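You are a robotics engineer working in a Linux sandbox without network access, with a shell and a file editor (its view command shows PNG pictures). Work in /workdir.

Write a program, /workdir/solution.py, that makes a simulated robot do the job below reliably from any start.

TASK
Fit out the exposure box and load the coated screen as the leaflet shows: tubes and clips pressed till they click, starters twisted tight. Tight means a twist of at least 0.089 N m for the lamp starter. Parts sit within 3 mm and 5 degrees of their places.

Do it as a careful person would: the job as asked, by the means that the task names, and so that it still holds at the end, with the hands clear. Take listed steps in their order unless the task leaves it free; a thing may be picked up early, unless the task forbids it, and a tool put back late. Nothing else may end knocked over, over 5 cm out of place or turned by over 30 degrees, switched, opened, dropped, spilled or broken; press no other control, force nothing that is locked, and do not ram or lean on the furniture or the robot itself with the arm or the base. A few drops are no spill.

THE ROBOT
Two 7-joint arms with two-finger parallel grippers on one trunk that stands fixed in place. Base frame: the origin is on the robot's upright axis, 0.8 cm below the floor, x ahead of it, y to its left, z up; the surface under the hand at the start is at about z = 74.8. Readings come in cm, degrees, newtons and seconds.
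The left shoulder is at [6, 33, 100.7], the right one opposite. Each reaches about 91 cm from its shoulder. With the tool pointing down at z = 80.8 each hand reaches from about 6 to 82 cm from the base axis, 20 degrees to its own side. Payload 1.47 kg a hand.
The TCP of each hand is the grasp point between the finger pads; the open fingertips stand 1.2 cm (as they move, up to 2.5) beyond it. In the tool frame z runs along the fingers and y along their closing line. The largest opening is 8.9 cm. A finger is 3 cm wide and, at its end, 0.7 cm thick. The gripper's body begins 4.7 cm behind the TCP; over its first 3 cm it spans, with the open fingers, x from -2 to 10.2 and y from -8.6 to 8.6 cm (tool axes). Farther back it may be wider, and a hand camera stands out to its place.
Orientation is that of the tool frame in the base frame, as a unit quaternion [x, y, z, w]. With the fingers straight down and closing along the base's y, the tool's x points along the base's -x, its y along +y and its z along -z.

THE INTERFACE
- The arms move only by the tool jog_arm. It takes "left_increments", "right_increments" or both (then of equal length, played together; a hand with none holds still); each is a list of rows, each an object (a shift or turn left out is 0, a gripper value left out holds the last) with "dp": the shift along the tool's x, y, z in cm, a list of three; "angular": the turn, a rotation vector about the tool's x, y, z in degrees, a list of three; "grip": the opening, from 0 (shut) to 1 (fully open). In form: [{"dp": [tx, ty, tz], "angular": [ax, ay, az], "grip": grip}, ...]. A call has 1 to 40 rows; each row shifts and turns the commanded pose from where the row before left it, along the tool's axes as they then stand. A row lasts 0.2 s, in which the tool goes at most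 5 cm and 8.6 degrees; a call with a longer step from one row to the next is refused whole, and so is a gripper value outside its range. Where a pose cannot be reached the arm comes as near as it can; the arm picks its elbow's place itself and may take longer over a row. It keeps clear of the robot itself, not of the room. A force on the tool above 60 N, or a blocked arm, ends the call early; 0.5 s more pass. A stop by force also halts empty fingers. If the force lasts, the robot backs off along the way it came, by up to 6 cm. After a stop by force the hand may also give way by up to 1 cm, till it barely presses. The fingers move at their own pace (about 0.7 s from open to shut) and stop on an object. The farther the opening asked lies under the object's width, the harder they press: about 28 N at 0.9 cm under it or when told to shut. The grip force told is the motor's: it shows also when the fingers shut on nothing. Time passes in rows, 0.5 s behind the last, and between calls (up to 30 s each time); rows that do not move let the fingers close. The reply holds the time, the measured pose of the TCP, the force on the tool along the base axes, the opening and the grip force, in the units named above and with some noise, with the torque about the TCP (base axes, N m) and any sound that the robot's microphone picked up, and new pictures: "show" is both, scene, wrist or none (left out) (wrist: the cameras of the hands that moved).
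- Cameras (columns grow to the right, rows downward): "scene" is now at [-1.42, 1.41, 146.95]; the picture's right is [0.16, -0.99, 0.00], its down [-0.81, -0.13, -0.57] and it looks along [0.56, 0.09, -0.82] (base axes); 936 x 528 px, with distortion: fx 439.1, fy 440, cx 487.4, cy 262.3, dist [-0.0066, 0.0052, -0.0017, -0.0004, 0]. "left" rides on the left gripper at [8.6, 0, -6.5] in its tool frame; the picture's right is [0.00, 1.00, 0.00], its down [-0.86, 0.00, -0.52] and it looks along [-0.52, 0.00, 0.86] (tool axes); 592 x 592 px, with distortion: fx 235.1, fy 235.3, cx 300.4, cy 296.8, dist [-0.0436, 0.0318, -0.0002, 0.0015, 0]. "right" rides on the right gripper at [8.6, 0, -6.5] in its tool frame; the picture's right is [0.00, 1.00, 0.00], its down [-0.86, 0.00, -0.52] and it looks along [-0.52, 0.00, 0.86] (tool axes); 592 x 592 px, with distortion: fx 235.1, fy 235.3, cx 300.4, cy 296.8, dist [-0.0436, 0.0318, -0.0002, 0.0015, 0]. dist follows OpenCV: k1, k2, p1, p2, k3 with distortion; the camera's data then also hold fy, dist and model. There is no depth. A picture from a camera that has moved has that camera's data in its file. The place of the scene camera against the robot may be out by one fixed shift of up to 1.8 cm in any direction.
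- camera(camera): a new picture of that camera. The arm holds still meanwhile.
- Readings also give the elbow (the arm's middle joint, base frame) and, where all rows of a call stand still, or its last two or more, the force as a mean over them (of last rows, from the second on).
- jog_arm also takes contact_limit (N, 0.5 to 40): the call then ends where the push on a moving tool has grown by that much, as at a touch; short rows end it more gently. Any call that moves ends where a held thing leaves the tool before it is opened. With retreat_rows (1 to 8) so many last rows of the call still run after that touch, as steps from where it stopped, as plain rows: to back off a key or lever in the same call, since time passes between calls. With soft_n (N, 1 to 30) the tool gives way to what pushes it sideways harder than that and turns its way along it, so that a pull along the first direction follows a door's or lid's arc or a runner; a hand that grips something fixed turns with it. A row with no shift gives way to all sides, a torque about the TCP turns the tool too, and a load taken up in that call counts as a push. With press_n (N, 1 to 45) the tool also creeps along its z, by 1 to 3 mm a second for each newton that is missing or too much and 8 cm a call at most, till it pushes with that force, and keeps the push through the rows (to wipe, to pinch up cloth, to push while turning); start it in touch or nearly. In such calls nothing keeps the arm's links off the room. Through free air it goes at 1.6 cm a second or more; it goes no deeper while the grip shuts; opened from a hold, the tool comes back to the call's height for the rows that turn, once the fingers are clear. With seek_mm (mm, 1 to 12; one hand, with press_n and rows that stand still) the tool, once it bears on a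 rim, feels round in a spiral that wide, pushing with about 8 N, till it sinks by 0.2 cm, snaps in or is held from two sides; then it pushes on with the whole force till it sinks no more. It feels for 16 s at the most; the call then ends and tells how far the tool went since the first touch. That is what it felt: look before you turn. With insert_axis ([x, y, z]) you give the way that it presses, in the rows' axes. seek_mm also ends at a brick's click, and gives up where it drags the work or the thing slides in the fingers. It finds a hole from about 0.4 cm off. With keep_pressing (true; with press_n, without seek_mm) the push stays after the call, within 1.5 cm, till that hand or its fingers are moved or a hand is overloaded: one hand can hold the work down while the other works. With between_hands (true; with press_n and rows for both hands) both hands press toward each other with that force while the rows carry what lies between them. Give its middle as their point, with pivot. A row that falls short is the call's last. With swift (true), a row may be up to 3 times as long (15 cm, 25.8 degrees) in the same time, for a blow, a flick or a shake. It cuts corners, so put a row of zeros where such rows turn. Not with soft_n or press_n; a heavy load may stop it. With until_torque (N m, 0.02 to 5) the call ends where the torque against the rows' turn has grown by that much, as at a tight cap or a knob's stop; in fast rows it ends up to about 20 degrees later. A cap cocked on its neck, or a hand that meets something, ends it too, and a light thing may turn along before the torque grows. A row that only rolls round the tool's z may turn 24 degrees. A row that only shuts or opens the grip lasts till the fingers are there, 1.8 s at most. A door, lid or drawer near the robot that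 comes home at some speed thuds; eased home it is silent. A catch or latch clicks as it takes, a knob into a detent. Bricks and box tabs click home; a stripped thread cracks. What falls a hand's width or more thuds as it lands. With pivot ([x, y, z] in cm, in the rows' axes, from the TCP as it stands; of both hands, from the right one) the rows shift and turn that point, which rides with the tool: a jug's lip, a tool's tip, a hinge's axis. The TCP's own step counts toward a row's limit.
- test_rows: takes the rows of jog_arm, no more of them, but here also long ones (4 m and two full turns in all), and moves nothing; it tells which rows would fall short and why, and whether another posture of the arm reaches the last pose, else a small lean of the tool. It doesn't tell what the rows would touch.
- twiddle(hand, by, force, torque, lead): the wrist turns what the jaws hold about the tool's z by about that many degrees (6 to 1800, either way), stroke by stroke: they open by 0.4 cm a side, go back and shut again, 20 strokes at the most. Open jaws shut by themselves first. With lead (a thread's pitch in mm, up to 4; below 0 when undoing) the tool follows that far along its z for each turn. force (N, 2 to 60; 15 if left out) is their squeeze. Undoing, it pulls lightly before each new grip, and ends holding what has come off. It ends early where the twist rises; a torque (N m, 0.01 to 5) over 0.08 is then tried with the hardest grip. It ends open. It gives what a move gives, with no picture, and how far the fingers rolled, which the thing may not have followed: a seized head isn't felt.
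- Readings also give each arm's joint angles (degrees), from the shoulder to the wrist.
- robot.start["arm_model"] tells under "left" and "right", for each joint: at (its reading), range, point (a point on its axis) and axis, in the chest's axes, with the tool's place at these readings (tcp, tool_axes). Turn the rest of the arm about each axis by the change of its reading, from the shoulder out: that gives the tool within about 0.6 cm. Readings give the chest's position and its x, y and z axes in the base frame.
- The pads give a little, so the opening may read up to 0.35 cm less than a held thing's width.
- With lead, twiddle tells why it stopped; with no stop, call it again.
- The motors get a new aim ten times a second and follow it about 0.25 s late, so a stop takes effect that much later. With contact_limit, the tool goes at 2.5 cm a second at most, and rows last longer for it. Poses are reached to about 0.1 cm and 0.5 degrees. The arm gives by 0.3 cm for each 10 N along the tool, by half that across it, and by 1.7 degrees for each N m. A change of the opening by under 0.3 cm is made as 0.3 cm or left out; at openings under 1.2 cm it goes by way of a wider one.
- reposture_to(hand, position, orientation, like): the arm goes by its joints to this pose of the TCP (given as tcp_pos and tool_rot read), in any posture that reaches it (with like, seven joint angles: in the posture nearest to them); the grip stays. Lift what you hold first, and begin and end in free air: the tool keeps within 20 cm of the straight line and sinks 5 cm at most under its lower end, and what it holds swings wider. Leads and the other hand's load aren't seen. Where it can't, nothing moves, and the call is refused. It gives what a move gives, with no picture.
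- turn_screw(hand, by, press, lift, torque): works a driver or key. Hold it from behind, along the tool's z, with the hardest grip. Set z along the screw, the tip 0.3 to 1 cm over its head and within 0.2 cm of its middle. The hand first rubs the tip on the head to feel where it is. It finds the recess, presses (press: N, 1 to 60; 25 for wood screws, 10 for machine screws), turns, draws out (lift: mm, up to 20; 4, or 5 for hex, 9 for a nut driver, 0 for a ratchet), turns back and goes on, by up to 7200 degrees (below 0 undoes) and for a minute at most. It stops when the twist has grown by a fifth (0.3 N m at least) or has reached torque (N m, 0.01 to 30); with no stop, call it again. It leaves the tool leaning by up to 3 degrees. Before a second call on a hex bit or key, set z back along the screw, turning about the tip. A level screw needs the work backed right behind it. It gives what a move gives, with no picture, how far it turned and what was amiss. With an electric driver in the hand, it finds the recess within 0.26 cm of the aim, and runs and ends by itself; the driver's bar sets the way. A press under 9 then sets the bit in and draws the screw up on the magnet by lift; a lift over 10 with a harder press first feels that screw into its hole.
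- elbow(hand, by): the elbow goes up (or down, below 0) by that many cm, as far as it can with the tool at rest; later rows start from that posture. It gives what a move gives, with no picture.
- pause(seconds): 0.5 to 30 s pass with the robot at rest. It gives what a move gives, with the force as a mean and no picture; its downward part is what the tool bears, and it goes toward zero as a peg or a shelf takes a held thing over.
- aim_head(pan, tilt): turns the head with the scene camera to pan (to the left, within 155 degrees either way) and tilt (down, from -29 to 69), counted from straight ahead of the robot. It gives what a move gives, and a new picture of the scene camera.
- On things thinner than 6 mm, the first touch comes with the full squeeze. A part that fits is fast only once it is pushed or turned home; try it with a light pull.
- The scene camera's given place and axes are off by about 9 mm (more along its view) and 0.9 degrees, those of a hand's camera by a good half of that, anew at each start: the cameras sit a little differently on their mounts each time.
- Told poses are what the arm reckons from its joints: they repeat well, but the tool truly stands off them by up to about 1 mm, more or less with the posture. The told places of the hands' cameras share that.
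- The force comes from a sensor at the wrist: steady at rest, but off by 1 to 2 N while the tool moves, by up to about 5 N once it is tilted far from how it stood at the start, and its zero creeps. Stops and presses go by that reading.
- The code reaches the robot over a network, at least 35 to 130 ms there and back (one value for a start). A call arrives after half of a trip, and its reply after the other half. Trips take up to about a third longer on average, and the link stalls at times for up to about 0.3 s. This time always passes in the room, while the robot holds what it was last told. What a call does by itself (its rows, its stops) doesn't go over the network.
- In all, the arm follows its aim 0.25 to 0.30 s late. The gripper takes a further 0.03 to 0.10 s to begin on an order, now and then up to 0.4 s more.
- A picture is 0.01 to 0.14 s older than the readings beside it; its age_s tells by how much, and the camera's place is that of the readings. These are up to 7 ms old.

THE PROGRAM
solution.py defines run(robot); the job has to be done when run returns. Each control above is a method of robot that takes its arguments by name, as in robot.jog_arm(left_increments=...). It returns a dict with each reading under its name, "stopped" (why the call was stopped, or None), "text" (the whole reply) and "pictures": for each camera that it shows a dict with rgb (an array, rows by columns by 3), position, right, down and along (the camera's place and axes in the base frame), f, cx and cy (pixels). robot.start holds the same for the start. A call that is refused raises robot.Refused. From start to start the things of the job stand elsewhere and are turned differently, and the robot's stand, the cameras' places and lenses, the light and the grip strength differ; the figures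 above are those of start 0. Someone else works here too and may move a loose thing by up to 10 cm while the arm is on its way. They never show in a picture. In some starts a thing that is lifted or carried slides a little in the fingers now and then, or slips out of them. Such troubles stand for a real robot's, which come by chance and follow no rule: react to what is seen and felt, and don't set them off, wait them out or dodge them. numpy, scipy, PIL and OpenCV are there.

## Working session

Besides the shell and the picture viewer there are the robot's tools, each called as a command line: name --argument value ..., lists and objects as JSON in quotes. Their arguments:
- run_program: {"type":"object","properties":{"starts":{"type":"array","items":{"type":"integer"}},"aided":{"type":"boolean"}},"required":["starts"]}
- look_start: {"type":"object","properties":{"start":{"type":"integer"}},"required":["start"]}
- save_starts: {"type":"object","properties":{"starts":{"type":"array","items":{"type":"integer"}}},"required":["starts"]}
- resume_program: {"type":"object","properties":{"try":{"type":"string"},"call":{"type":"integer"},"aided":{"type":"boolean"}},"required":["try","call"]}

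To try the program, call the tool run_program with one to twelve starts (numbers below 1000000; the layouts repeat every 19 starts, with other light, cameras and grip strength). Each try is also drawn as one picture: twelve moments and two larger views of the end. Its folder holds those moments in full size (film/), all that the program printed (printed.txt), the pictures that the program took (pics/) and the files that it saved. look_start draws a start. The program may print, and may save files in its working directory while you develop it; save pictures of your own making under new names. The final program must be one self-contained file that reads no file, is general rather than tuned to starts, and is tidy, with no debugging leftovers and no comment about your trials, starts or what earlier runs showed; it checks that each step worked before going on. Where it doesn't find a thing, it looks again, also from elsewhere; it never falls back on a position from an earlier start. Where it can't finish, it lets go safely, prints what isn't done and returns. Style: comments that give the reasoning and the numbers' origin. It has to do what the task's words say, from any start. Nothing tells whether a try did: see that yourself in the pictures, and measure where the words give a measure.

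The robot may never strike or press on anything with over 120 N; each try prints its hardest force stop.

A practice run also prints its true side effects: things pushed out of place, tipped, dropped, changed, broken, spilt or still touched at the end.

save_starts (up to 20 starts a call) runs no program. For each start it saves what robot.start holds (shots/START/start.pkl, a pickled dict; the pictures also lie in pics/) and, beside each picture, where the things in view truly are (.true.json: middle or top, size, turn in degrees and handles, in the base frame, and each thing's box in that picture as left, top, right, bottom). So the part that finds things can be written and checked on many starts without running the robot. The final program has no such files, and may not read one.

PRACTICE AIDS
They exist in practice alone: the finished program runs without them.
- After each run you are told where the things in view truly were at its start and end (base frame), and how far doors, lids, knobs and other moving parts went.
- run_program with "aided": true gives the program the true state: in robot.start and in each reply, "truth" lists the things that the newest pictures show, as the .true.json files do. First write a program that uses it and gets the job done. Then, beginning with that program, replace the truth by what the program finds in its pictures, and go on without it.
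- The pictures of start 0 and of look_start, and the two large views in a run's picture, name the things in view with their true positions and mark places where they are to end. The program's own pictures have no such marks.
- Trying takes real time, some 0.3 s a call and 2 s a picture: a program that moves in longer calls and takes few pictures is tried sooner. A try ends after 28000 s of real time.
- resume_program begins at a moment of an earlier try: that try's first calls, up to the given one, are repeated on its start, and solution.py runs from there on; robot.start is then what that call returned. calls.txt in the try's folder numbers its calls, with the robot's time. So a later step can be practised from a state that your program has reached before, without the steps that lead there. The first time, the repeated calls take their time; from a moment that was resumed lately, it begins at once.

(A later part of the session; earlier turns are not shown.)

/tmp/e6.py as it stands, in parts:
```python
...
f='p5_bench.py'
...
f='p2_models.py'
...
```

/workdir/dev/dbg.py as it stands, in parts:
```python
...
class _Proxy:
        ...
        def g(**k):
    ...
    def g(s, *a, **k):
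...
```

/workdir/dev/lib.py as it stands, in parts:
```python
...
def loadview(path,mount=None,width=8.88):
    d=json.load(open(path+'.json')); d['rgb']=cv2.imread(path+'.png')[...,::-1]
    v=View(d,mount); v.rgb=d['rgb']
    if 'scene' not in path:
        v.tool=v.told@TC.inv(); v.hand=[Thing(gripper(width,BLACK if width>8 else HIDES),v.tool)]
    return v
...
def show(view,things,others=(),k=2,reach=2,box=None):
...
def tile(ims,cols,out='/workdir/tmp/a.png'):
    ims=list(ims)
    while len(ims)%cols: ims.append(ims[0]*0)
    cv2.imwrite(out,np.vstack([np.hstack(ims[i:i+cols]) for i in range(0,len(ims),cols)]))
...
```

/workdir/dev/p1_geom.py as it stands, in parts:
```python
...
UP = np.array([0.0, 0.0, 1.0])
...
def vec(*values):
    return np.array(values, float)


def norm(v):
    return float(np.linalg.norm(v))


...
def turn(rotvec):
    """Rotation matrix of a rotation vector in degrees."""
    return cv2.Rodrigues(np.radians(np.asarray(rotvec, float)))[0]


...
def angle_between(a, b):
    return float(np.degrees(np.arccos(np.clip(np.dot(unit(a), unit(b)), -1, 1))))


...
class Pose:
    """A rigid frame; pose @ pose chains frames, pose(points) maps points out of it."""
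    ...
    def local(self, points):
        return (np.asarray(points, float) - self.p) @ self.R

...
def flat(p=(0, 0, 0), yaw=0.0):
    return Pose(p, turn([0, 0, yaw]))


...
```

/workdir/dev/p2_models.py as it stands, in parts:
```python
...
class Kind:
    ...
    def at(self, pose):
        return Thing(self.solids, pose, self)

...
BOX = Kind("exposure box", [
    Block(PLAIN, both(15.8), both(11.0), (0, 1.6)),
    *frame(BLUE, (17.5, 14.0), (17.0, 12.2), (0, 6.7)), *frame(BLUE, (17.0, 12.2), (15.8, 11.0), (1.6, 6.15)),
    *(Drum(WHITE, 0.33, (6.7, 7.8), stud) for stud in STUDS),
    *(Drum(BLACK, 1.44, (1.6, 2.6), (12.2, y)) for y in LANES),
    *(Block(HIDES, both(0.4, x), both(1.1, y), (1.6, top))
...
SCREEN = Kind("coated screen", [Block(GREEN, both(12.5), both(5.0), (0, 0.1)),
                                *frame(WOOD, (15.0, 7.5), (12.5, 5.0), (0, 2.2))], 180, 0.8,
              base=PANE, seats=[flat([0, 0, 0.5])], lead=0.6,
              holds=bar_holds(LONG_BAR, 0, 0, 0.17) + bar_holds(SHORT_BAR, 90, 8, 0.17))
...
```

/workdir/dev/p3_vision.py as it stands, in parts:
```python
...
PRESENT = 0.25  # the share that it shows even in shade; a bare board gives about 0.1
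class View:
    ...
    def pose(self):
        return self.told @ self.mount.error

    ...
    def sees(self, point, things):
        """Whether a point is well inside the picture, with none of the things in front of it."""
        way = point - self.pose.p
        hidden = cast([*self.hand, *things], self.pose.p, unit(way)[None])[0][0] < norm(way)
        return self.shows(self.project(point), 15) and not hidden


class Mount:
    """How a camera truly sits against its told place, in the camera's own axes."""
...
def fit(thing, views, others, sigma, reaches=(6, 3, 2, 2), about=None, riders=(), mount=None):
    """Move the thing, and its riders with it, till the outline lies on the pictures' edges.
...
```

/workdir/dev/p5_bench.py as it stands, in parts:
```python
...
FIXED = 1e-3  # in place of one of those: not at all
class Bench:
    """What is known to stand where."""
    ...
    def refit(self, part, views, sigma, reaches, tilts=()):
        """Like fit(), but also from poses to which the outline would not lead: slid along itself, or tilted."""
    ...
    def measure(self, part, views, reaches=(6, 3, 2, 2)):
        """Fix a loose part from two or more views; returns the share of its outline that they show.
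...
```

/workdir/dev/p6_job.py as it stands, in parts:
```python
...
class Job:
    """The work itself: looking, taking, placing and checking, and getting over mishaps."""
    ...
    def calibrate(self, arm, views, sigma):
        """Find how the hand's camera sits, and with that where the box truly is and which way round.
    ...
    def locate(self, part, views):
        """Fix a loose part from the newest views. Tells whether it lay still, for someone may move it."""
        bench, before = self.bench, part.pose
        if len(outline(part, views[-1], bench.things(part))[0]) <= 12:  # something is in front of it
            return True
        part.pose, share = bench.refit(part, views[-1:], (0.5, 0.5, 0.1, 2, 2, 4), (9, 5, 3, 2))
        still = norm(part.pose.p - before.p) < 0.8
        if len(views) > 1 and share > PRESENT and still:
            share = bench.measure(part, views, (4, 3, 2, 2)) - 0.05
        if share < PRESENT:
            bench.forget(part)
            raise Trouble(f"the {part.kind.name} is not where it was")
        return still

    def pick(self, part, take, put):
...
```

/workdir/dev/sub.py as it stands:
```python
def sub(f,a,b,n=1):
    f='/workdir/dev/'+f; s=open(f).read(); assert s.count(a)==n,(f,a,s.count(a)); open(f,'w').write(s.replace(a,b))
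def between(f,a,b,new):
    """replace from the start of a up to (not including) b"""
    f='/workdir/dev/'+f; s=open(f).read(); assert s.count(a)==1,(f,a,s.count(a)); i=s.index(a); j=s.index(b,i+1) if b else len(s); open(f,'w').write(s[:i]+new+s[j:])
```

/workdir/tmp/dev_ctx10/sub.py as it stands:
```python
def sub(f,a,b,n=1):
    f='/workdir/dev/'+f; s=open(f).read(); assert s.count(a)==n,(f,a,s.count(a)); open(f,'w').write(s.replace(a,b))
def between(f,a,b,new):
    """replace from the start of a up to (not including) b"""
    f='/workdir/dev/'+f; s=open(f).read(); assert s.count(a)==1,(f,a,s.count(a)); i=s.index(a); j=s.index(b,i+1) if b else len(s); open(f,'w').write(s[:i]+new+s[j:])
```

View /workdir/tmp/a.png

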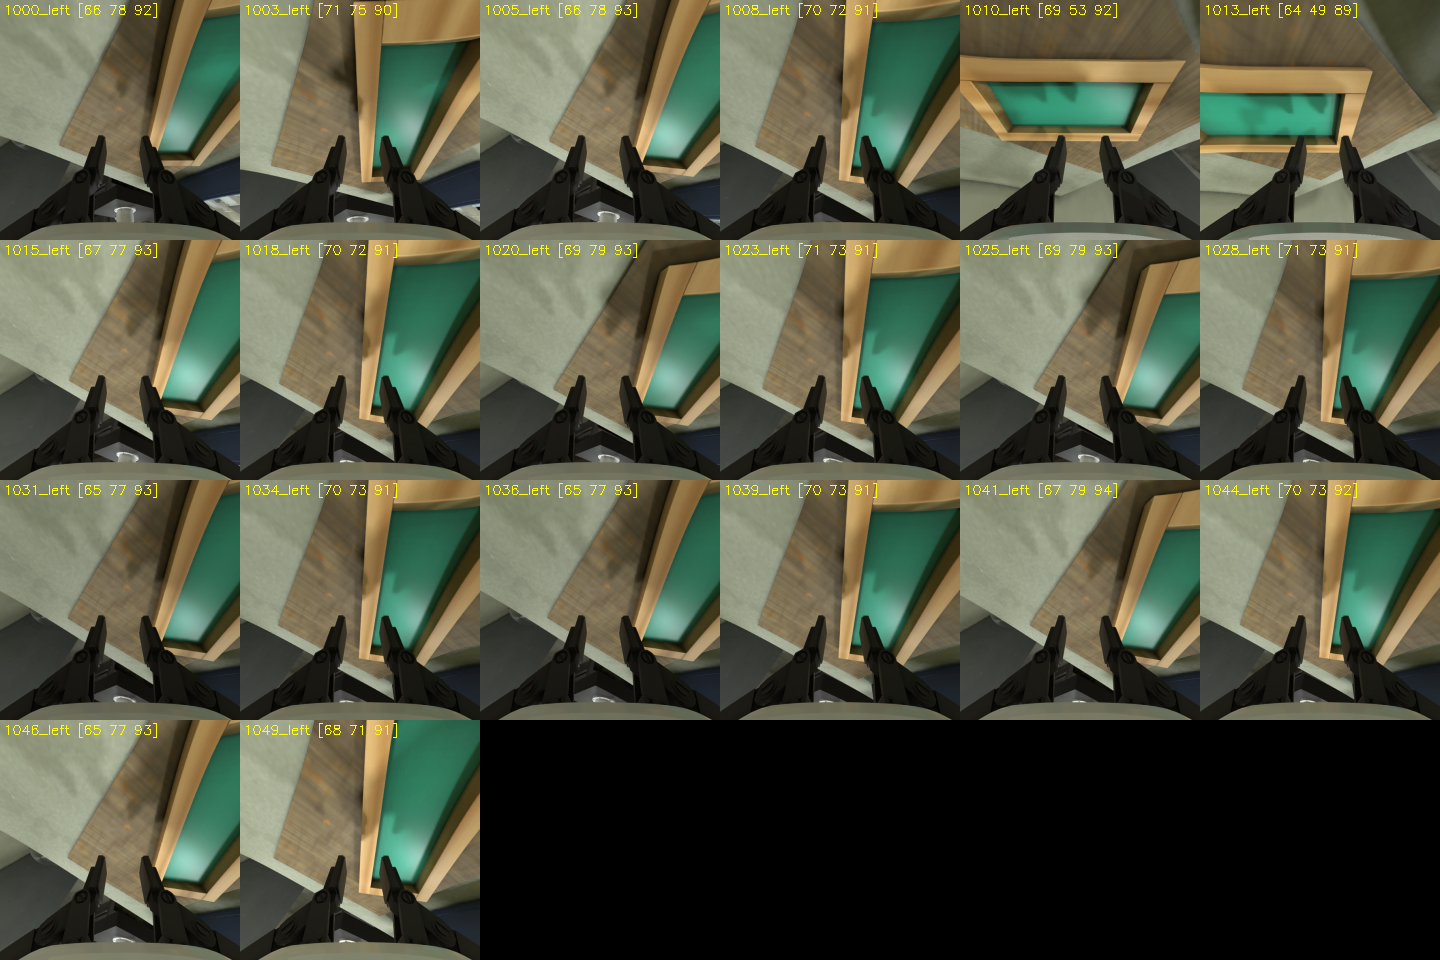

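```bash
cd /workdir; cat dev/lib.py; cat dev/tscreen.py
```

```text
import os,glob,json,pickle
_d=os.path.dirname(os.path.abspath(__file__))
def source(upto=99): return ''.join(open(f).read() for f in sorted(glob.glob(_d+'/p[0-9]*_*.py')) if int(os.path.basename(f)[1])<=upto)
exec(compile(source(),'all_src','exec'))
from tools import grid
np.set_printoptions(linewidth=200,precision=2,suppress=True)
TC=Pose([8.6,0,-6.5],np.array([[0,1,0],[-0.8557,0,-0.5175],[-0.5175,0,0.8557]]).T)
def loadview(path,mount=None,width=8.88):
    d=json.load(open(path+'.json')); d['rgb']=cv2.imread(path+'.png')[...,::-1]
    v=View(d,mount); v.rgb=d['rgb']
    if 'scene' not in path:
        v.tool=v.told@TC.inv(); v.hand=[Thing(gripper(width,BLACK if width>8 else HIDES),v.tool)]
    return v
def draw(view,things,others=(),k=2,crop=None,flip=True):
    im=cv2.resize(view.rgb[...,::-1].astype(np.uint8),None,fx=k,fy=k,interpolation=cv2.INTER_CUBIC)
    for t in things:
        l,n,p=outline(t,view,[o for o in list(others)+list(things) if o is not t])
        for q in view.project(t.pose(l)): cv2.circle(im,(int(round((q[0]+0.5)*k-0.5)),int(round((q[1]+0.5)*k-0.5))),1,(0,0,255),-1)
    if crop:
        c=view.project(things[0].pose(things[0].hull.middle))*k; im=cv2.getRectSubPix(im,(crop,crop),(float(c[0]),float(c[1])))
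    return np.ascontiguousarray(im[::-1,::-1]) if flip else im
def shapefit(make,par,free,pose,views,mount=None,psig=(1,1,1,1e-3,1e-3,3),reaches=(6,4,3,2,2,2),others=(),calfit=True):
    """dev: fit shape parameters too (make(par)->solids); edge points ride with their solid's scaled coordinates"""
    from scipy.optimize import least_squares
    par=dict(par)
    for reach in reaches:
        sol=make(par); th=Thing(sol,pose); F=[]
        for v in views:
            l,n,p=outline(th,v,others)
            if not len(l): continue
            px=v.project(pose(l)); off,cl=find_edges(v,px,n,p,reach)
            D=np.array([np.abs(s.distance(l))+(0 if s.paint>PLAIN else 9)+_edgedist(s,l) for s in sol]); own=D.argmin(0)
            F.append((v,l,n,px+off[:,None]*n,cl,own))
        e0=mount.error if mount else None
        def un(x):
            q=dict(par); q.update({k:par[k]+x[12+i] for i,k in enumerate(free)})
            return q,pose.nudged(x[:6]*psig),(e0.nudged(x[6:12]*calfit) if mount else None)
        def res(x):
            q,ps,e=un(x); s2=make(q); out=[]
            for v,l,n,ed,cl,own in F:
                l2=l.copy()
                for j in np.unique(own):
                    a,b=sol[j],s2[j]; m=own==j; rel=(l[m]-a.middle); sc=np.tile(b.half/a.half,(m.sum(),1))
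                    if getattr(a,'bore',0):
                        inner=np.hypot(rel[:,0],rel[:,1])<(a.bore+a.radius)/2; sc[inner,:2]=b.bore/a.bore
                    l2[m]=b.middle+rel*sc
                out.append(((v.project(ps(l2),v.told@e if e is not None and v.mount is mount else None)-ed)*n).sum(1)*cl)
            return np.concatenate(out+[x*0.3])
        r=least_squares(res,np.zeros(12+len(free)),loss='cauchy',f_scale=0.2*reach,max_nfev=15)
        par,pose,e=un(r.x)
        if mount: mount.error=e
    print('n',len(r.fun),'med|res| %.2f'%np.median(np.abs(r.fun)),'pose',pose.p,'yaw %.2f'%pose.yaw,pose.axis, *(('cal',mount.error.p,turn_of(mount.error.R)) if mount else ()))
    print({k:round(float(par[k]),2) for k in free})
    return par,pose
def _edgedist(s,l):
    if isinstance(s,Block):
        q=np.sort(np.abs(np.abs(l-s.middle)-s.half),1); return q[:,1]
    return 0
def cal0(side):
    p,R,_=pickle.load(open(_d+'/../tmp/cal6.pkl','rb'))[0,side]; m=Mount(); m.error=Pose(p,R); return m
def ortho(v,pose,w,h,res=0.05):
    a=(np.arange(int(w/res))+0.5)*res-w/2; b=(np.arange(int(h/res))+0.5)*res-h/2
    Pn=pose(np.stack([*np.meshgrid(a,-b),np.zeros((len(b),len(a)))],-1)); m=v.project(Pn).astype(np.float32)
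    return cv2.remap(v.rgb[...,::-1].astype(np.uint8),m,None,cv2.INTER_CUBIC)
def gridded(v,pose,w,h,res):
    im=ortho(v,pose,w,h,res)
    for x in range(-int(w/2),int(w/2)+1):
        for y in range(-int(h/2),int(h/2)+1):
            cv2.circle(im,(int((x+w/2)/res),int((h/2-y)/res)),2 if x%5==0 and y%5==0 else 0,(0,0,255),-1)
    return im

def survey_views(s):
    LOG,T=pickle.load(open(_d+f'/../data/{s}/log.pkl','rb'))
    fs=sorted(g[:-4] for g in glob.glob(_d+f'/../data/{s}/*.png') if '000_' not in g)
    M={'left':Mount(),'right':Mount()}; V={'left':[],'right':[]}
    for f in fs[1:]:
        side=f.split('_')[-1]; V[side].append(loadview(f,M[side]))
    return loadview(fs[0]),V,T
KINDS={k.name:k for k in (BOX,)+ORDER}
def from_truth(t):
    k=KINDS[t['name']]; c=vec(*t['centre']); h=t['foot_top_z'][1]-t['foot_top_z'][0]
    if k is TUBE or (k is STARTER and h<3.3): return k.at(flat(c,t['yaw'])@lying())
    if k is STARTER: return k.at(flat(c))
    th=k.at(Pose()); return k.at(flat(c-th.hull.middle,t['yaw']))

class Rec:
    """fits recorded by dbg.py"""
    def __init__(s,run):
        s.dir=run if os.path.isdir(run) else _d+'/../data/'+run
        s.fits=pickle.load(open(s.dir+'/fits.pkl','rb'))
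        s.pics=sorted((g[:-4] for g in glob.glob(s.dir+'/pics/*.png') if '/000_' not in g),key=lambda g:int(os.path.basename(g).split('_')[0]))
    def thing(s,t):
        K=dict(KINDS,leaflet=LEAFLET); return K[t[0]].at(Pose(t[1],t[2])) if t[0] else None
    def view(s,v):
        i,w,p,R,hand=v; m=Mount(); m.error=Pose(p,R); view=loadview(s.pics[i-1],m,w); view.tool=Pose(*hand[0][1:])
        view.hand=[Thing(gripper(w),view.tool)]+[s.thing(t) for t in hand[1:]]; view.path=s.pics[i-1]; return view
    def get(s,f):
        return s.thing(f['thing']),[s.view(v) for v in f['views']],[t for t in map(s.thing,f['others']) if t],[s.thing(t) for t in f['riders']]
def terr(f,thing):
    T=f['truth']; c=thing.pose(thing.hull.middle); C=[t for t in T if t['name']==thing.kind.name]
    return min((c-t['centre'] for t in C),key=norm) if C else np.full(3,np.nan)
def show(view,things,others=(),k=2,reach=2,box=None):
    im=cv2.resize(view.rgb[...,::-1].astype(np.uint8),None,fx=k,fy=k,interpolation=cv2.INTER_CUBIC)
    for t in things:
        l,n,p=outline(t,view,list(others)+list(things))
        if not len(l): continue
        px=view.project(t.pose(l)); off,cl=find_edges(view,px,n,p,reach)
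        for q,nn,o,c in zip(px,n,off,cl):
            cv2.circle(im,tuple(((q+.5)*k).astype(int)),1,(0,255,0) if c>.5 and abs(o)<1 else (0,0,255),-1)
    return im if box is None else im[int(box[1]*k):int(box[3]*k),int(box[0]*k):int(box[2]*k)]
def tile(ims,cols,out='/workdir/tmp/a.png'):
    ims=list(ims)
    while len(ims)%cols: ims.append(ims[0]*0)
    cv2.imwrite(out,np.vstack([np.hstack(ims[i:i+cols]) for i in range(0,len(ims),cols)]))
def bench_at(R,n,who='recover_box'):
    f=[f for f in R.fits if f['n']==n and f['who']==who][0]; t,V,O,Ri=R.get(f); B=Bench()
    B.box=t if t.kind is BOX else [o for o in O if o.kind is BOX][0]
    B.loose=[o for o in O if o.kind not in (BOX,LEAFLET)]; B.fixtures+=[o for o in O if o.kind is LEAFLET]
    for r in Ri: B.fitted[[s for s in r.kind.seats if s not in B.fitted][0]]=r
    return f,t,V,B
import sys; sys.path.insert(0,'/workdir/dev')
from setup_dry import *
kind=SCREEN
for s in range(19):
    J,B,P=setup(s)
    for k in ORDER[:ORDER.index(kind)]:
        B.loose=[p for p in B.loose if p.kind is not k]
        for x in k.seats: B.fitted[x]=k.at(B.base(k).pose@x)
    p=[p for p in B.loose if p.kind is kind][0]; o=[]
    for k in range(4):
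        t0=time.time(); m=P.next_move(kind)
        o.append('%s c%.1f lean%.0f %s %.0f %s (%.1fs)'%(m.take.hold.tool([0,0,1.5]).round()[:2],m.cost,angle_between((m.take.pose@m.take.hold.tool).axis,-UP),'seat' if m.seat else 'drag' if m.put.hold in DRAGGING else 'stop',wrap(m.put.pose.yaw-m.take.pose.yaw),m.put.pose.p[:2].round(),time.time()-t0))
        if m.seat: break
        p.pose=m.put.pose
    print(s,' | '.join(o))
```

```bash
cd /workdir && cat dev/p3_vision.py
```

```text
# ---------------------------------------------------------------- seeing

MOUNT_SIGMA = vec(0.4, 0.4, 0.4, 0.6, 0.6, 0.6)  # how far a hand's camera may sit off, by the robot's data
SURE = 0.45  # share of its outline that a thing shows in fair light; look-alikes stay under it
LIKELY = 0.35  # enough where the thing is expected, or where a closer look is to follow
PRESENT = 0.25  # the share that it shows even in shade; a bare board gives about 0.1


class View:
    """One picture, with the camera's place and how much each pixel looks like each paint."""

    def __init__(self, picture, mount=None, hand=None):
        axes = np.array([picture["right"], picture["down"], picture["along"]], float).T
        self.told = Pose(picture["position"], Rotation.from_matrix(axes).as_matrix())
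        self.focal = vec(picture["f"], picture.get("fy", picture["f"]))
        self.centre = vec(picture["cx"], picture["cy"])
        self.dist = np.array(picture.get("dist", np.zeros(5)), float)
        self.size = vec(*picture["rgb"].shape[1::-1])
        self.mount = mount or Mount()
        self.hand = hand or []  # the gripper's own parts, which hide what is behind them
        self.soft = cv2.GaussianBlur(picture["rgb"].astype(np.float32), (0, 0), 0.7)
        # Logarithms of colour ratios do not change with the light's strength. The bench is
        # grey, so its median takes out the colour cast. The 4 keeps noise in the dark small.
        r, g, b = np.moveaxis(np.log(self.soft + 4), 2, 0)
        light, red, blue = np.log(self.soft.mean(2) + 4), r - g, b - g
        # Grey is what has hardly any colour and is neither in deep shade nor burnt out (values of 56 to 217).
        grey = (light > 4.1) & (light < 5.4) & (np.abs(red) < 0.16) & (np.abs(blue + 0.1) < 0.18)
        for _ in range(2):
            if grey.sum() > 500:
                light, red, blue = (m - np.median(m[grey]) for m in (light, red, blue))
                grey &= (np.abs(red) < 0.06) & (np.abs(blue) < 0.08)
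        self.tones = np.dstack([light, red, blue])

    def likeness(self, paint, pixels):
        """A measure that rises by about 1 from the usual surroundings into this paint.

        Each divisor is that paint's contrast to the bench and the boards; the last paint is WOOD."""
        light, red, blue = cv2.split(sample(self.tones, pixels))
        if paint == YELLOW:
            return np.clip((-blue - 0.3) / 0.6, 0, 1.5)
        if paint == GREEN:
            return np.clip(-red / 0.7, -0.3, 1)
        if paint == BLUE:
            return np.clip((blue - red) / 0.5, 0, 1)
        if paint == LILAC:
            return np.clip((blue + 0.5 * red) / 0.3, -0.5, 1.2)
        if paint == BLACK:
            return -light / 0.8
        if paint == STEEL:
            return (np.minimum(blue - red, 0.1) - 0.6 * light) / 0.5
        if paint == WHITE:
            return (1.5 * np.minimum(blue - red, 0.0) + light) / 0.5
        return np.clip((red - blue) / 0.4, 0, 2)

    @property
    def pose(self):
        return self.told @ self.mount.error

    def project(self, points, pose=None):
        q = (pose or self.pose).local(points)
        depth = np.maximum(q[..., 2], 0.1)
        x, y = np.clip(q[..., 0] / depth, -2, 2), np.clip(q[..., 1] / depth, -2, 2)
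        k1, k2, p1, p2, k3 = self.dist
        r2 = x * x + y * y
        k = 1 + r2 * (k1 + r2 * (k2 + r2 * k3))
        return np.stack([x * k + 2 * p1 * x * y + p2 * (r2 + 2 * x * x),
                         y * k + 2 * p2 * x * y + p1 * (r2 + 2 * y * y)], -1) * self.focal + self.centre

    def rays(self, pixels):
        spot = ((np.asarray(pixels, float) - self.centre) / self.focal).reshape(-1, 1, 2)
        spot = cv2.undistortPointsIter(spot, np.eye(3), self.dist, None, None, (3, 20, 1e-7)).reshape(-1, 2)
        return unit(np.c_[spot, np.ones(len(spot))]) @ self.pose.R.T

    def depths(self, things):
        """How far every eighth pixel sees before one of the things, or the hand, is in the way."""
        grid = np.mgrid[4:self.size[0]:8, 4:self.size[1]:8].T
        depth = cast([*self.hand, *things], self.pose.p, self.rays(grid))[0].reshape(grid.shape[:2])
        return cv2.erode(np.minimum(depth, 1e3).astype(np.float32), np.ones((2, 2)))

    def shows(self, pixels, border=4):
        return ((pixels > border) & (pixels < self.size - 1 - border)).all(-1)

    def sees(self, point, things):
        """Whether a point is well inside the picture, with none of the things in front of it."""
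        way = point - self.pose.p
        hidden = cast([*self.hand, *things], self.pose.p, unit(way)[None])[0][0] < norm(way)
        return self.shows(self.project(point), 15) and not hidden


class Mount:
    """How a camera truly sits against its told place, in the camera's own axes."""

    def __init__(self):
        self.error = Pose()


def sample(image, pixels):
    """Values of an image at an (n, m, 2) array of pixel places."""
    return cv2.remap(image, pixels.astype(np.float32), None, cv2.INTER_LINEAR, borderMode=cv2.BORDER_REPLICATE)


def borders(thing, eye, grain, scene):
    """Points on the thing's edges where the paint changes, for an eye that resolves `grain` radians.

    They lie 4 grains apart, and the paint is looked up a good grain to either side of each.
    Returns the points, their tangents, the way out of the more telling paint, and that paint."""
    spacing = 4 * grain * norm(thing.pose.p - eye)
    local, tangent = (np.vstack(a) for a in zip(*(
        s.edges(thing.pose.local(eye), spacing) for s in thing.solids if s.paint > PLAIN)))
    points, tangent = thing.pose(local), tangent @ thing.pose.R.T
    rays = unit(points - eye)
    across = unit(np.cross(rays, tangent))
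    far, paint, _ = cast(scene, eye, np.vstack([rays, rays - 1.3 * grain * across, rays + 1.3 * grain * across]))
    if thing.kind is WEIGHT and thing.pose.axis[2] < 0.9:  # its tops shine only while they mirror the ceiling
        paint[paint == SHINY] = STEEL
    _, one, other = paint.reshape(3, -1)
    keep = (far[:len(rays)] > np.linalg.norm(points - eye, axis=1) - 0.06) & (one != other)
    keep &= (np.minimum(one, other) >= UNKNOWN) & (np.maximum(one, other) > PLAIN)
    return [a[keep] for a in (points, tangent, across * np.sign(one - other)[:, None], np.maximum(one, other))]


def outline(thing, view, others):
    """The borders in a view: points in the thing's frame, their outward normals in the picture, paints."""
    points, tangent, out, paint = borders(thing, view.pose.p, 1 / view.focal[0], {thing, *others, *view.hand})
    here = view.project(points)
    along = unit(view.project(points + 0.02 * tangent) - here)
    normal = np.c_[-along[:, 1], along[:, 0]]
    normal *= np.sign((normal * (view.project(points + 0.02 * out) - here)).sum(1))[:, None]
    shown = view.shows(here)
    return thing.pose.local(points[shown]), normal[shown], paint[shown]


def find_edges(view, pixels, normal, paint, reach):
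    """Along each normal: how far off the edge lies (pixels), and how clear it is (0 to 1).

    The paint's likeness picks the edge. The step in plain colour then fixes it to a fraction
    of a pixel, since ratios lean toward the darker side. Samples lie half a pixel apart, and a
    fall is taken over 3 pixels, the width of a blurred edge."""
    steps = np.arange(-reach - 3, reach + 3.01, 0.5)
    line = pixels[:, None] + steps[:, None] * normal[:, None]
    along = np.c_[-normal[:, 1], normal[:, 0]][:, None]
    fall = np.zeros((len(pixels), len(steps) - 12))
    for p in np.unique(paint):
        for look in (WHITE, STEEL) if p == SHINY else (p,):
            profile = sum(view.likeness(look, (line + k * along)[paint == p]) for k in (-1, 0, 1)) / 3
            fall[paint == p] = np.maximum(fall[paint == p], profile[:, 3:-9] - profile[:, 9:-3])
    # Among edges that are all plain, the nearer one wins rather than the stronger.
    best = np.argmax(np.minimum(fall, 0.8 + 0.1 * fall) * np.exp(-0.5 * (steps[6:-6] / reach) ** 2), 1)
    rows = np.arange(len(best))
    clear = np.clip((fall[rows, best] - 0.08) / 0.25, 0, 1)  # the pictures' grain alone gives up to 0.08
    colour = sum(sample(view.soft, line + k * along) for k in (-0.8, 0, 0.8))
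    near = colour[rows[:, None], best[:, None] + np.arange(13)]
    step = unit(near[:, 10] - near[:, 2])
    slope = ((near[:, 2:] - near[:, :-2]) * step[:, None]).sum(2)
    top = 2 + np.argmax(slope[:, 2:-2], 1)
    a, b, c = (slope[rows, top + k] for k in (-2, 0, 2))
    fine = np.clip((a - c) / np.minimum(2 * (a - 2 * b + c), -1e-6), -0.5, 0.5)  # the top of a parabola
    return steps[best + 1 + top] + fine, clear


def fit(thing, views, others, sigma, reaches=(6, 3, 2, 2), about=None, riders=(), mount=None):
    """Move the thing, and its riders with it, till the outline lies on the pictures' edges.

    sigma tells how far it may be off: shifts (cm) and turns (degrees), in the frame `about` if one is
    given. Each round looks for edges within the next of `reaches`, in pixels.
    With `mount`, that camera's error is solved for as well, from the thing and the finger pads.
    Returns the thing's new pose and the share of its outline that was found there."""
    about = about or Pose(thing.pose.p)
    basis = np.kron(np.eye(2), about.R) * np.asarray(sigma, float)
    others = [t for t in others if t is not thing and t not in riders]
    first_error = mount.error if mount else None
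    x = np.zeros(12 if mount else 6)
    pose, share = thing.pose, 0.0

    def poses(x):
        return thing.pose.nudged(basis @ x[:6], about.p), first_error.nudged(MOUNT_SIGMA * x[6:]) if mount else None

    def misses(x):
        moved, error = poses(x)
        eyes = {view: view.told @ error for view in views if view.mount is mount}
        return np.concatenate([((v.project(points if fixed else moved(points), eyes.get(v)) - edge) * normal).sum(1)
                               for v, fixed, points, normal, edge, _ in found])

    for reach in reaches:
        group = [t.at(pose @ thing.pose.inv() @ t.pose) for t in (thing, *riders)]
        found, worth = [], []
        for view in views:
            for seen in group + (view.hand if view.mount is mount else []):
                fixed = seen not in group
                local, normal, paint = outline(seen, view, [] if fixed else others + group)
                if len(local):
                    points = seen.pose(local)
                    pixels = view.project(points)
                    off, clear = find_edges(view, pixels, normal, paint, reach)
                    found.append((view, fixed, points if fixed else pose.local(points), normal,
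                                  pixels + off[:, None] * normal, clear))
                    # Points of one outline share their errors, so each counts less the more there are.
                    worth.append(clear * (4 / len(views) if fixed else 2) / np.sqrt(len(clear)))
        if sum(len(f[2]) for f in found) < 8:
            return pose, 0.0
        clear = np.concatenate([f[5] for f in found])
        miss = misses(x)
        slopes = np.array([misses(x + 1e-3 * e) - miss for e in np.eye(len(x))]).T / 1e-3
        step = np.zeros(len(x))
        for scale in (0.7, 0.5, 0.35, 0.25, 0.25):  # false edges lose their weight bit by bit
            weight = np.concatenate(worth) / (1 + ((miss + slopes @ step) / (scale * reach)) ** 2) ** 2
            step = -np.linalg.solve(slopes.T @ (slopes * weight[:, None]) + np.eye(len(x)),
                                    slopes.T @ (weight * miss) + x)
        x += step
        share = float(np.mean(clear * (np.abs(miss + slopes @ step) < 1.0)))
        pose, error = poses(x)
        if mount:
            mount.error = error
    return pose, share


def fit_in_hand(part, tool, view, others, suspect):
    """The pose of a held part, from the camera of the hand that holds it.

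    Mostly it sits as it was taken, which is known better than one picture can tell. But held off
    its middle it sags, by up to 6 degrees in a weak grip, and it can slide or turn between the pads.
    Edges behind it can feign that, so it is looked into only where there is cause to suspect it."""
    pinched = tool @ Pose(PINCH)
    sag = np.cross(UP, part.pose.p - pinched.p) / 10  # a unit vector at a lever of 10 cm
    slack = np.r_[0, 0, 0, np.abs(sag @ tool.R)]
    pose, share = fit(part, [view], others, slack + (0.08, 0.04, 0.05, 0.5, 1.0, 0.3), (8, 4, 3, 2), pinched)
    local, normal, _ = outline(part.at(pose), view, others)
    best, lead = pose if share > SURE else part.pose, 0.03
    steps = [np.r_[0, 0, 0, degrees * sag] for degrees in (-4, -2, 2, 4, 6, 8) if norm(sag) > 0.3 and share < 0.75]
    # A small part would look the same anywhere on the line of sight, and has no leverage to turn far.
    slide, turns = (0.6, (4, 8, 13, 18, 24, 30)) if part.kind.size > 5 else (0.1, (4, 8))
    if suspect or (share < SURE / 2 and part.kind is not WEIGHT):  # dark steel never shows well in the hand's shade
        steps += [np.r_[k * slide * tool.R[:, 0] - down * UP, 0, 0, 0] for k in (-1, 0, 1) for down in (0, 0.6)]
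        steps += [np.r_[0, 0, 0, k * degrees * tool.R[:, 1]] for degrees in turns for k in SIDES]
    for step in steps if len(local) else ():
        other, better = fit(part.at(pose.nudged(step, pinched.p)), [view], others,
                            slack + (slide / 2, 0.04, 0.2, 0.5, 2.0, 0.3), (8, 4, 3, 2), pinched)
        # Of the points that tell the two poses apart, a third more must speak for the new one.
        apart = np.abs(((view.project(other(local)) - view.project(pose(local))) * normal).sum(1)) > 1.5
        gain = better - share - apart.mean() / 3
        if gain > lead and apart.sum() > 4 and better > LIKELY:
            best, lead = other, gain
    return best


def level_maps(views, depths, paints, grid, z):
    """For each paint, a map of the level plane at height z: its mean likeness over the views.

    Also tells how many views see each place."""
    points = np.dstack([grid, np.full(grid.shape[:2], z)])
    total, count = {paint: 0.0 for paint in paints}, 0.0
    for view, depth in zip(views, depths):
        pixels = view.project(points)
        limit = cv2.remap(depth, (pixels / 8 - 0.5).astype(np.float32), None, cv2.INTER_NEAREST)
        seen = view.shows(pixels) & (np.linalg.norm(points - view.pose.p, axis=2) < limit)
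        count = count + seen
        for paint in paints:
            total[paint] = total[paint] + seen * view.likeness(paint, pixels)
    return {paint: (total[paint] / np.where(count, count, np.nan)).astype(np.float32) for paint in paints}, count


def suggest(kind, rest, views, known, ground, area, number):
    """The poses in an area at which such a thing stands out most, resting so on a ground at that height.

    Pairs of probes straddle its outline as seen from above, each at the height of its own edge.
    Up to 40 pairs for each paint are slid over the level maps, at every yaw."""
    cell, depths = kind.cell, [view.depths(known) for view in views]
    grid = np.stack(np.meshgrid(*(np.arange(*span, cell) for span in area), indexing="ij"), -1)
    nx, ny = grid.shape[:2]
    toppled = kind is WEIGHT and rest.axis[2] < 0.9
    shapes = [Thing(solids, rest) for solids in ([kind.solids[:3:2]] if toppled else kind.sought)]
    points, _, out, paint = map(np.concatenate, zip(*(borders(s, 400 * UP, cell / 1600, [s]) for s in shapes)))
    some = np.concatenate([np.random.default_rng(0).choice(np.flatnonzero(paint == p), min(n, 40), replace=False)
                           for p, n in zip(*np.unique(paint, return_counts=True))])
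    points, out, paint = points[some], out[some], paint[some]
    level = np.round(points[:, 2] / cell).astype(int)
    radius = np.hypot(points[:, 0], points[:, 1]).max()
    rim = int(radius / cell) + 4
    maps = {}
    for k in set(level):
        means, count = level_maps(views, depths, set(paint[level == k]), grid, ground + k * cell)
        maps.update({(p, k): np.pad(mean, rim, constant_values=np.nan) for p, mean in means.items()})
    period = kind.period or (0 if rest.axis[2] > 0.9 else 360 if toppled else 180)
    best, best_yaw = np.zeros((2, nx, ny), np.float32)
    for yaw in np.arange(-period / 2, period / 2 + 0.1, np.degrees(cell / radius)):
        score = np.zeros((nx, ny), np.float32)
        inner, outer = (np.round(flat(yaw=yaw)(points + gap * cell * out)[:, :2] / cell).astype(int) + rim
                        for gap in (-0.7, 1.2))
        for p, k, (a, b), (c, d) in zip(paint, level, inner, outer):
            rise = maps[p, k][a:a + nx, b:b + ny] - maps[p, k][c:c + nx, d:d + ny]
            score += np.fmax(rise / (np.abs(rise) + 0.25), -0.2)  # no pair may outvote the rest
        best_yaw[score > best] = yaw
        best = np.maximum(best, score)
    best *= count / (count + 2)  # what few views see is more often chance
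    found = []
    while len(found) < number and best.max() > 0:
        a, b = np.unravel_index(np.argmax(best), best.shape)
        found.append(flat([*grid[a, b], ground], best_yaw[a, b]) @ rest)
        best[max(a - 3, 0):a + 4, max(b - 3, 0):b + 4] = 0
    return found
```

```bash
cd /workdir && cat >> dev/lib.py <<'EOF'

def mounts_of(run,box_c,box_yaw):
    """calibrate both cameras from an unaided run's survey pictures (first 7 of each hand)"""
    d=_d+'/../data/'+run; fs=sorted((g[:-4] for g in glob.glob(d+'/pics/*.png') if '/000_' not in g and 'scene' not in g),key=lambda g:int(os.path.basename(g).split('_')[0]))[:14]
    M={'left':Mount(),'right':Mount()}; J=Job.__new__(Job); J.bench=B=Bench(); B.box=BOX.at(flat(vec(*box_c)-BOX.at(Pose()).hull.middle,box_yaw)); sigma=(2,2,2,FIXED,FIXED,3)
    for side in dict.fromkeys(f.split('_')[-1] for f in fs):
        V=[loadview(f,M[side]) for f in fs if f.endswith(side)]
        class A: mount=M[side]
        A.side=side; J.calibrate(A,[v for v in V if v.sees(B.box.pose.p,[])],sigma); sigma=(0.05,0.05,0.03,FIXED,FIXED,0.1)
    return J,B,M
EOF
cat > tmp/t120.py <<'EOF'
import sys; sys.path.insert(0,'/workdir/dev')
from lib import *
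J,B,M=mounts_of('047_start120',(54.8,21.5,78.8),-93)
print(B.box.pose.p,B.box.pose.yaw)
T=flat([66.1,62.5,75.5],35)
def ps(p): return '%s y%.1f t%.1f'%(T.local(p.p),p.yaw,angle_between(p.axis,UP))
for a,b in ((1000,1003),(1005,1008),(1015,1018),(1020,1023),(1031,1034),(1046,1049)):
    V=[loadview(f'/workdir/data/047_start120/pics/{n}_left',M['left'],4.05) for n in (a,b)]
    part=SCREEN.at(T); B.loose=[part]; o=[]
    o.append('true %.2f %.2f'%tuple(fit(part,[v],[],(FIXED,)*6,(2,))[1] for v in V))
    p,s=fit(part,V[:1],[],(0.5,0.5,0.1,2,2,4),(9,5,3,2)); o.append('fit1 %s %.2f'%(ps(p),s))
    st=J.locate(part,V[:1]); o.append('%s %s'%(st,ps(part.pose)))
    st=J.locate(part,V); o.append('%s %s'%(st,ps(part.pose)))
    print(a,' | '.join(o))
V=[loadview(f'/workdir/data/047_start120/pics/{n}_left',M['left'],4.05) for n in (1005,1008)]
tile([show(v,[SCREEN.at(T)],k=1,reach=3) for v in V],2)
EOF
OMP_NUM_THREADS=1 python3 tmp/t120.py
```

```text
[54.81 21.46 74.92] -93.45387632865187
1000 true 0.28 0.29 | fit1 [ 0.05 -0.14  0.04] y35.4 t0.9 0.78 | True [ 0.05 -0.14  0.04] y35.4 t0.9 | True [ 0.01 -0.05  0.17] y35.4 t0.0
1005 true 0.19 0.36 | fit1 [ 0.02 -0.16  0.04] y35.4 t0.9 0.80 | True [-0.62 -0.24  0.  ] y36.2 t1.9 | True [-0.02 -0.06  0.17] y35.5 t0.0
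1015 true 0.29 0.39 | fit1 [ 0.03 -0.12  0.04] y35.4 t0.9 0.82 | True [ 0.03 -0.12  0.04] y35.4 t0.9 | True [-0.02 -0.05  0.16] y35.5 t0.0
1020 true 0.33 0.38 | fit1 [ 0.04 -0.18 -0.  ] y35.8 t1.2 0.91 | True [ 0.04 -0.18 -0.  ] y35.8 t1.2 | True [ 0.   -0.06  0.17] y35.5 t0.0
1031 true 0.26 0.28 | fit1 [ 0.07 -0.14  0.05] y35.3 t1.0 0.77 | True [-0.54 -0.21  0.03] y36.4 t1.4 | True [-0.   -0.08  0.17] y35.5 t0.0
1046 true 0.24 0.31 | fit1 [ 0.04 -0.15  0.05] y35.3 t1.0 0.79 | True [ 0.04 -0.15  0.05] y35.3 t1.0 | True [-0.03 -0.06  0.16] y35.4 t0.0
```

View /workdir/tmp/a.png

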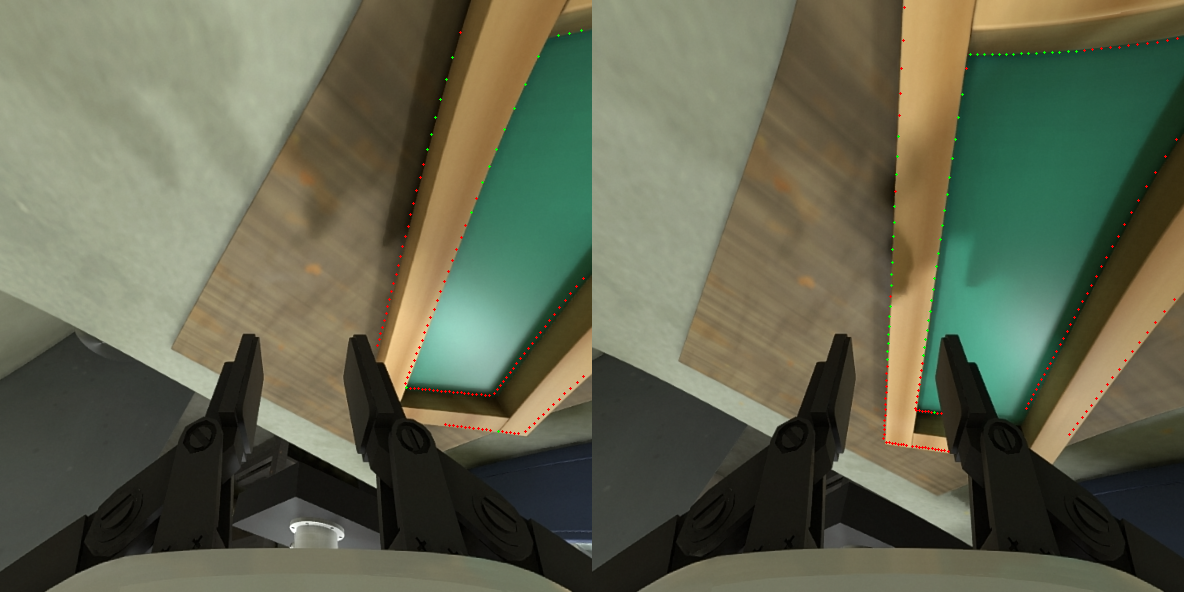

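```bash
cd /workdir && cat > tmp/t120.py <<'EOF'
import sys; sys.path.insert(0,'/workdir/dev')
from lib import *
J,B,M=mounts_of('047_start120',(54.8,21.5,78.8),-93)
T=flat([66.1,62.45,75.66],35.4)
def ps(p): return '%s t%.1f'%(T.local(p.p),angle_between(p.axis,UP))
for dz,tilt in ((-0.4,1),(-0.7,0),(-1.0,-2),(0.6,2)):
  part=SCREEN.at(T@Pose([0.5,0,dz],turn([0,tilt,0]))); B.loose=[part]; print('dz',dz)
  for a,b in ((1000,1003),(1005,1008),(1015,1018),(1020,1023)):
    V=[loadview(f'/workdir/data/047_start120/pics/{n}_left',M['left'],4.05) for n in (a,b)]
    o=[]
    try:
        st=J.locate(part,V[:1]); o.append('%s %s'%(st,ps(part.pose)))
        st=J.locate(part,V); o.append('%s %s'%(st,ps(part.pose)))
    except Trouble as e: print(a,o,e); break
    print(' ',a,' | '.join(o))
    if st: break
EOF
OMP_NUM_THREADS=1 python3 tmp/t120.py
```

```text
dz -0.4
  1000 False [-0.67 -0.3  -0.35] t1.6 | True [ 0.04 -0.01  0.01] t0.0
dz -0.7
  1000 False [-1.16 -0.53 -0.69] t3.4 | False [ 0.1  -0.33 -0.67] t4.1
  1005 False [-0.87 -0.47 -0.58] t2.5 | True [ 0.01 -0.01  0.01] t0.0
dz -1.0
  1000 True [ 0.2  -0.4  -0.99] t2.8 | False [ 3.91  0.06 -0.76] t3.7
  1005 False [ 0.18 -0.37 -0.97] t2.8 | True [ 1.44  0.24 -0.6 ] t5.9
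dz 0.6
  1000 True [0.76 0.48 0.56] t1.1 | False [0.   0.22 0.49] t2.3
  1005 True [0.76 0.4  0.52] t0.9 | False [-0.26  0.1   0.43] t2.8
  1015 True [-0.12  0.22  0.42] t2.1 | True [ 0.01 -0.01  0.  ] t0.0
```

```bash
cd /workdir/dev && python3 - <<'EOF'
from sub import *
sub('p6_job.py','''        part.pose, share = bench.refit(part, views[-1:], (0.5, 0.5, 0.1, 2, 2, 4), (9, 5, 3, 2))
        still = norm(part.pose.p - before.p) < 0.8
        if len(views) > 1 and share > PRESENT and still:
            share = bench.measure(part, views, (4, 3, 2, 2)) - 0.05
''','''        pose, share = bench.refit(part, views[-1:], (0.5, 0.5, 0.1, 2, 2, 4), (9, 5, 3, 2))
        part.pose, still = pose, norm(pose.p - before.p) < 0.8
        if len(views) > 1 and share > PRESENT:
            # A wrong height, too, makes it seem to move, but then one pose suits both views. The screen may
            # have been dragged onto a board, which from so near shifts its edges by up to 14 pixels.
            jointly = bench.measure(part, views, (14, 9, 6, 4, 3, 2, 2) if part.kind is SCREEN else (4, 3, 2, 2))
            still = still or jointly > share
            part.pose, share = (part.pose, jointly - 0.05) if still else (pose, share)
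''',1)
EOF
cd /workdir; cat > tmp/t120.py <<'EOF'
import sys; sys.path.insert(0,'/workdir/dev')
from lib import *
J,B,M=mounts_of('047_start120',(54.8,21.5,78.8),-93)
T=flat([66.1,62.45,75.66],35.4)
def ps(p): return '%s t%.1f'%(T.local(p.p),angle_between(p.axis,UP))
rng=np.random.default_rng(0)
for dz in (-0.4,-0.7,-1.0,0.6,0):
  for a,b in ((1000,1003),(1005,1008),(1010,1013),(1015,1018),(1020,1023)):
    part=SCREEN.at(T@Pose([rng.uniform(-1,1),rng.uniform(-.3,.3),dz],turn(rng.uniform(-2,2,3)))); B.loose=[part]
    V=[loadview(f'/workdir/data/047_start120/pics/{n}_left',M['left'],4.05) for n in (a,b)]
    o=[]
    try:
        st=J.locate(part,V[:1]); o.append('%s %s'%(st,ps(part.pose)))
        st=J.locate(part,V); o.append('%s %s'%(st,ps(part.pose)))
    except Trouble as e: print(dz,a,o,e); continue
    print(dz,a,' | '.join(o))
EOF
OMP_NUM_THREADS=1 python3 tmp/t120.py
```

```text
-0.4 1000 False [-0.78 -0.33 -0.38] t1.9 | True [ 0.04 -0.01  0.01] t0.0
-0.4 1005 False [-0.98 -0.39 -0.46] t2.5 | True [ 0.01 -0.02  0.01] t0.0
-0.4 1010 False [-0.16 -0.01 -0.13] t0.7 | True [-0.04 -0.02 -0.1 ] t0.0
-0.4 1015 True [-0.59 -0.25 -0.36] t1.7 | True [ 0.01 -0.01  0.  ] t0.0
-0.4 1020 False [ 0.14 -0.28 -0.35] t1.7 | True [ 0.03 -0.02  0.01] t0.0
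-0.7 1000 False [-1.04 -0.51 -0.61] t2.2 | True [ 0.04 -0.01  0.01] t0.0
-0.7 1005 False [-0.77 -0.45 -0.6 ] t2.1 | True [ 0.01 -0.02  0.01] t0.0
-0.7 1010 False [ 0.87  0.32 -0.67] t3.3 | True [-0.04 -0.02 -0.1 ] t0.0
-0.7 1015 False [-0.75 -0.44 -0.6 ] t2.5 | True [ 0.01 -0.01  0.  ] t0.0
-0.7 1020 False [-1.4  -0.55 -0.71] t3.4 | True [ 0.03 -0.02  0.01] t0.0
-1.0 1000 True [ 0.2  -0.32 -1.  ] t3.3 | True [ 0.04 -0.01  0.01] t0.0
-1.0 1005 False [ 0.17 -0.32 -0.94] t2.8 | True [ 0.01 -0.02  0.01] t0.0
-1.0 1010 True [-0.38  0.06 -0.97] t2.3 | True [-0.04 -0.02 -0.1 ] t0.0
-1.0 1015 True [ 0.19 -0.26 -1.01] t2.6 | True [ 0.01 -0.01  0.  ] t0.0
-1.0 1020 True [ 0.24 -0.41 -0.96] t3.6 | True [ 0.03 -0.02  0.01] t0.0
0.6 1000 False [0.88 0.52 0.6 ] t1.2 | True [ 0.04 -0.01  0.01] t0.0
0.6 1005 True [0.7  0.43 0.56] t1.0 | True [ 0.01 -0.02  0.01] t0.0
0.6 1010 True [ 0.01 -0.19  0.59] t2.9 | True [-0.04 -0.02 -0.1 ] t0.0
0.6 1015 True [0.84 0.42 0.57] t1.2 | True [ 0.01 -0.01  0.  ] t0.0
0.6 1020 False [1.77 0.49 0.6 ] t2.1 | True [ 0.03 -0.02  0.01] t0.0
0 1000 True [ 0.05 -0.02 -0.02] t0.5 | True [ 0.04 -0.01  0.01] t0.0
0 1005 True [-0.01 -0.01  0.02] t0.5 | True [ 0.01 -0.02  0.01] t0.0
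0 1010 True [-0.03 -0.02 -0.08] t0.4 | True [-0.04 -0.02 -0.1 ] t0.0
0 1015 True [-0.56 -0.09 -0.07] t1.6 | True [ 0.01 -0.01  0.  ] t0.0
0 1020 True [ 0.06 -0.09 -0.08] t1.1 | True [ 0.03 -0.02  0.01] t0.0
```

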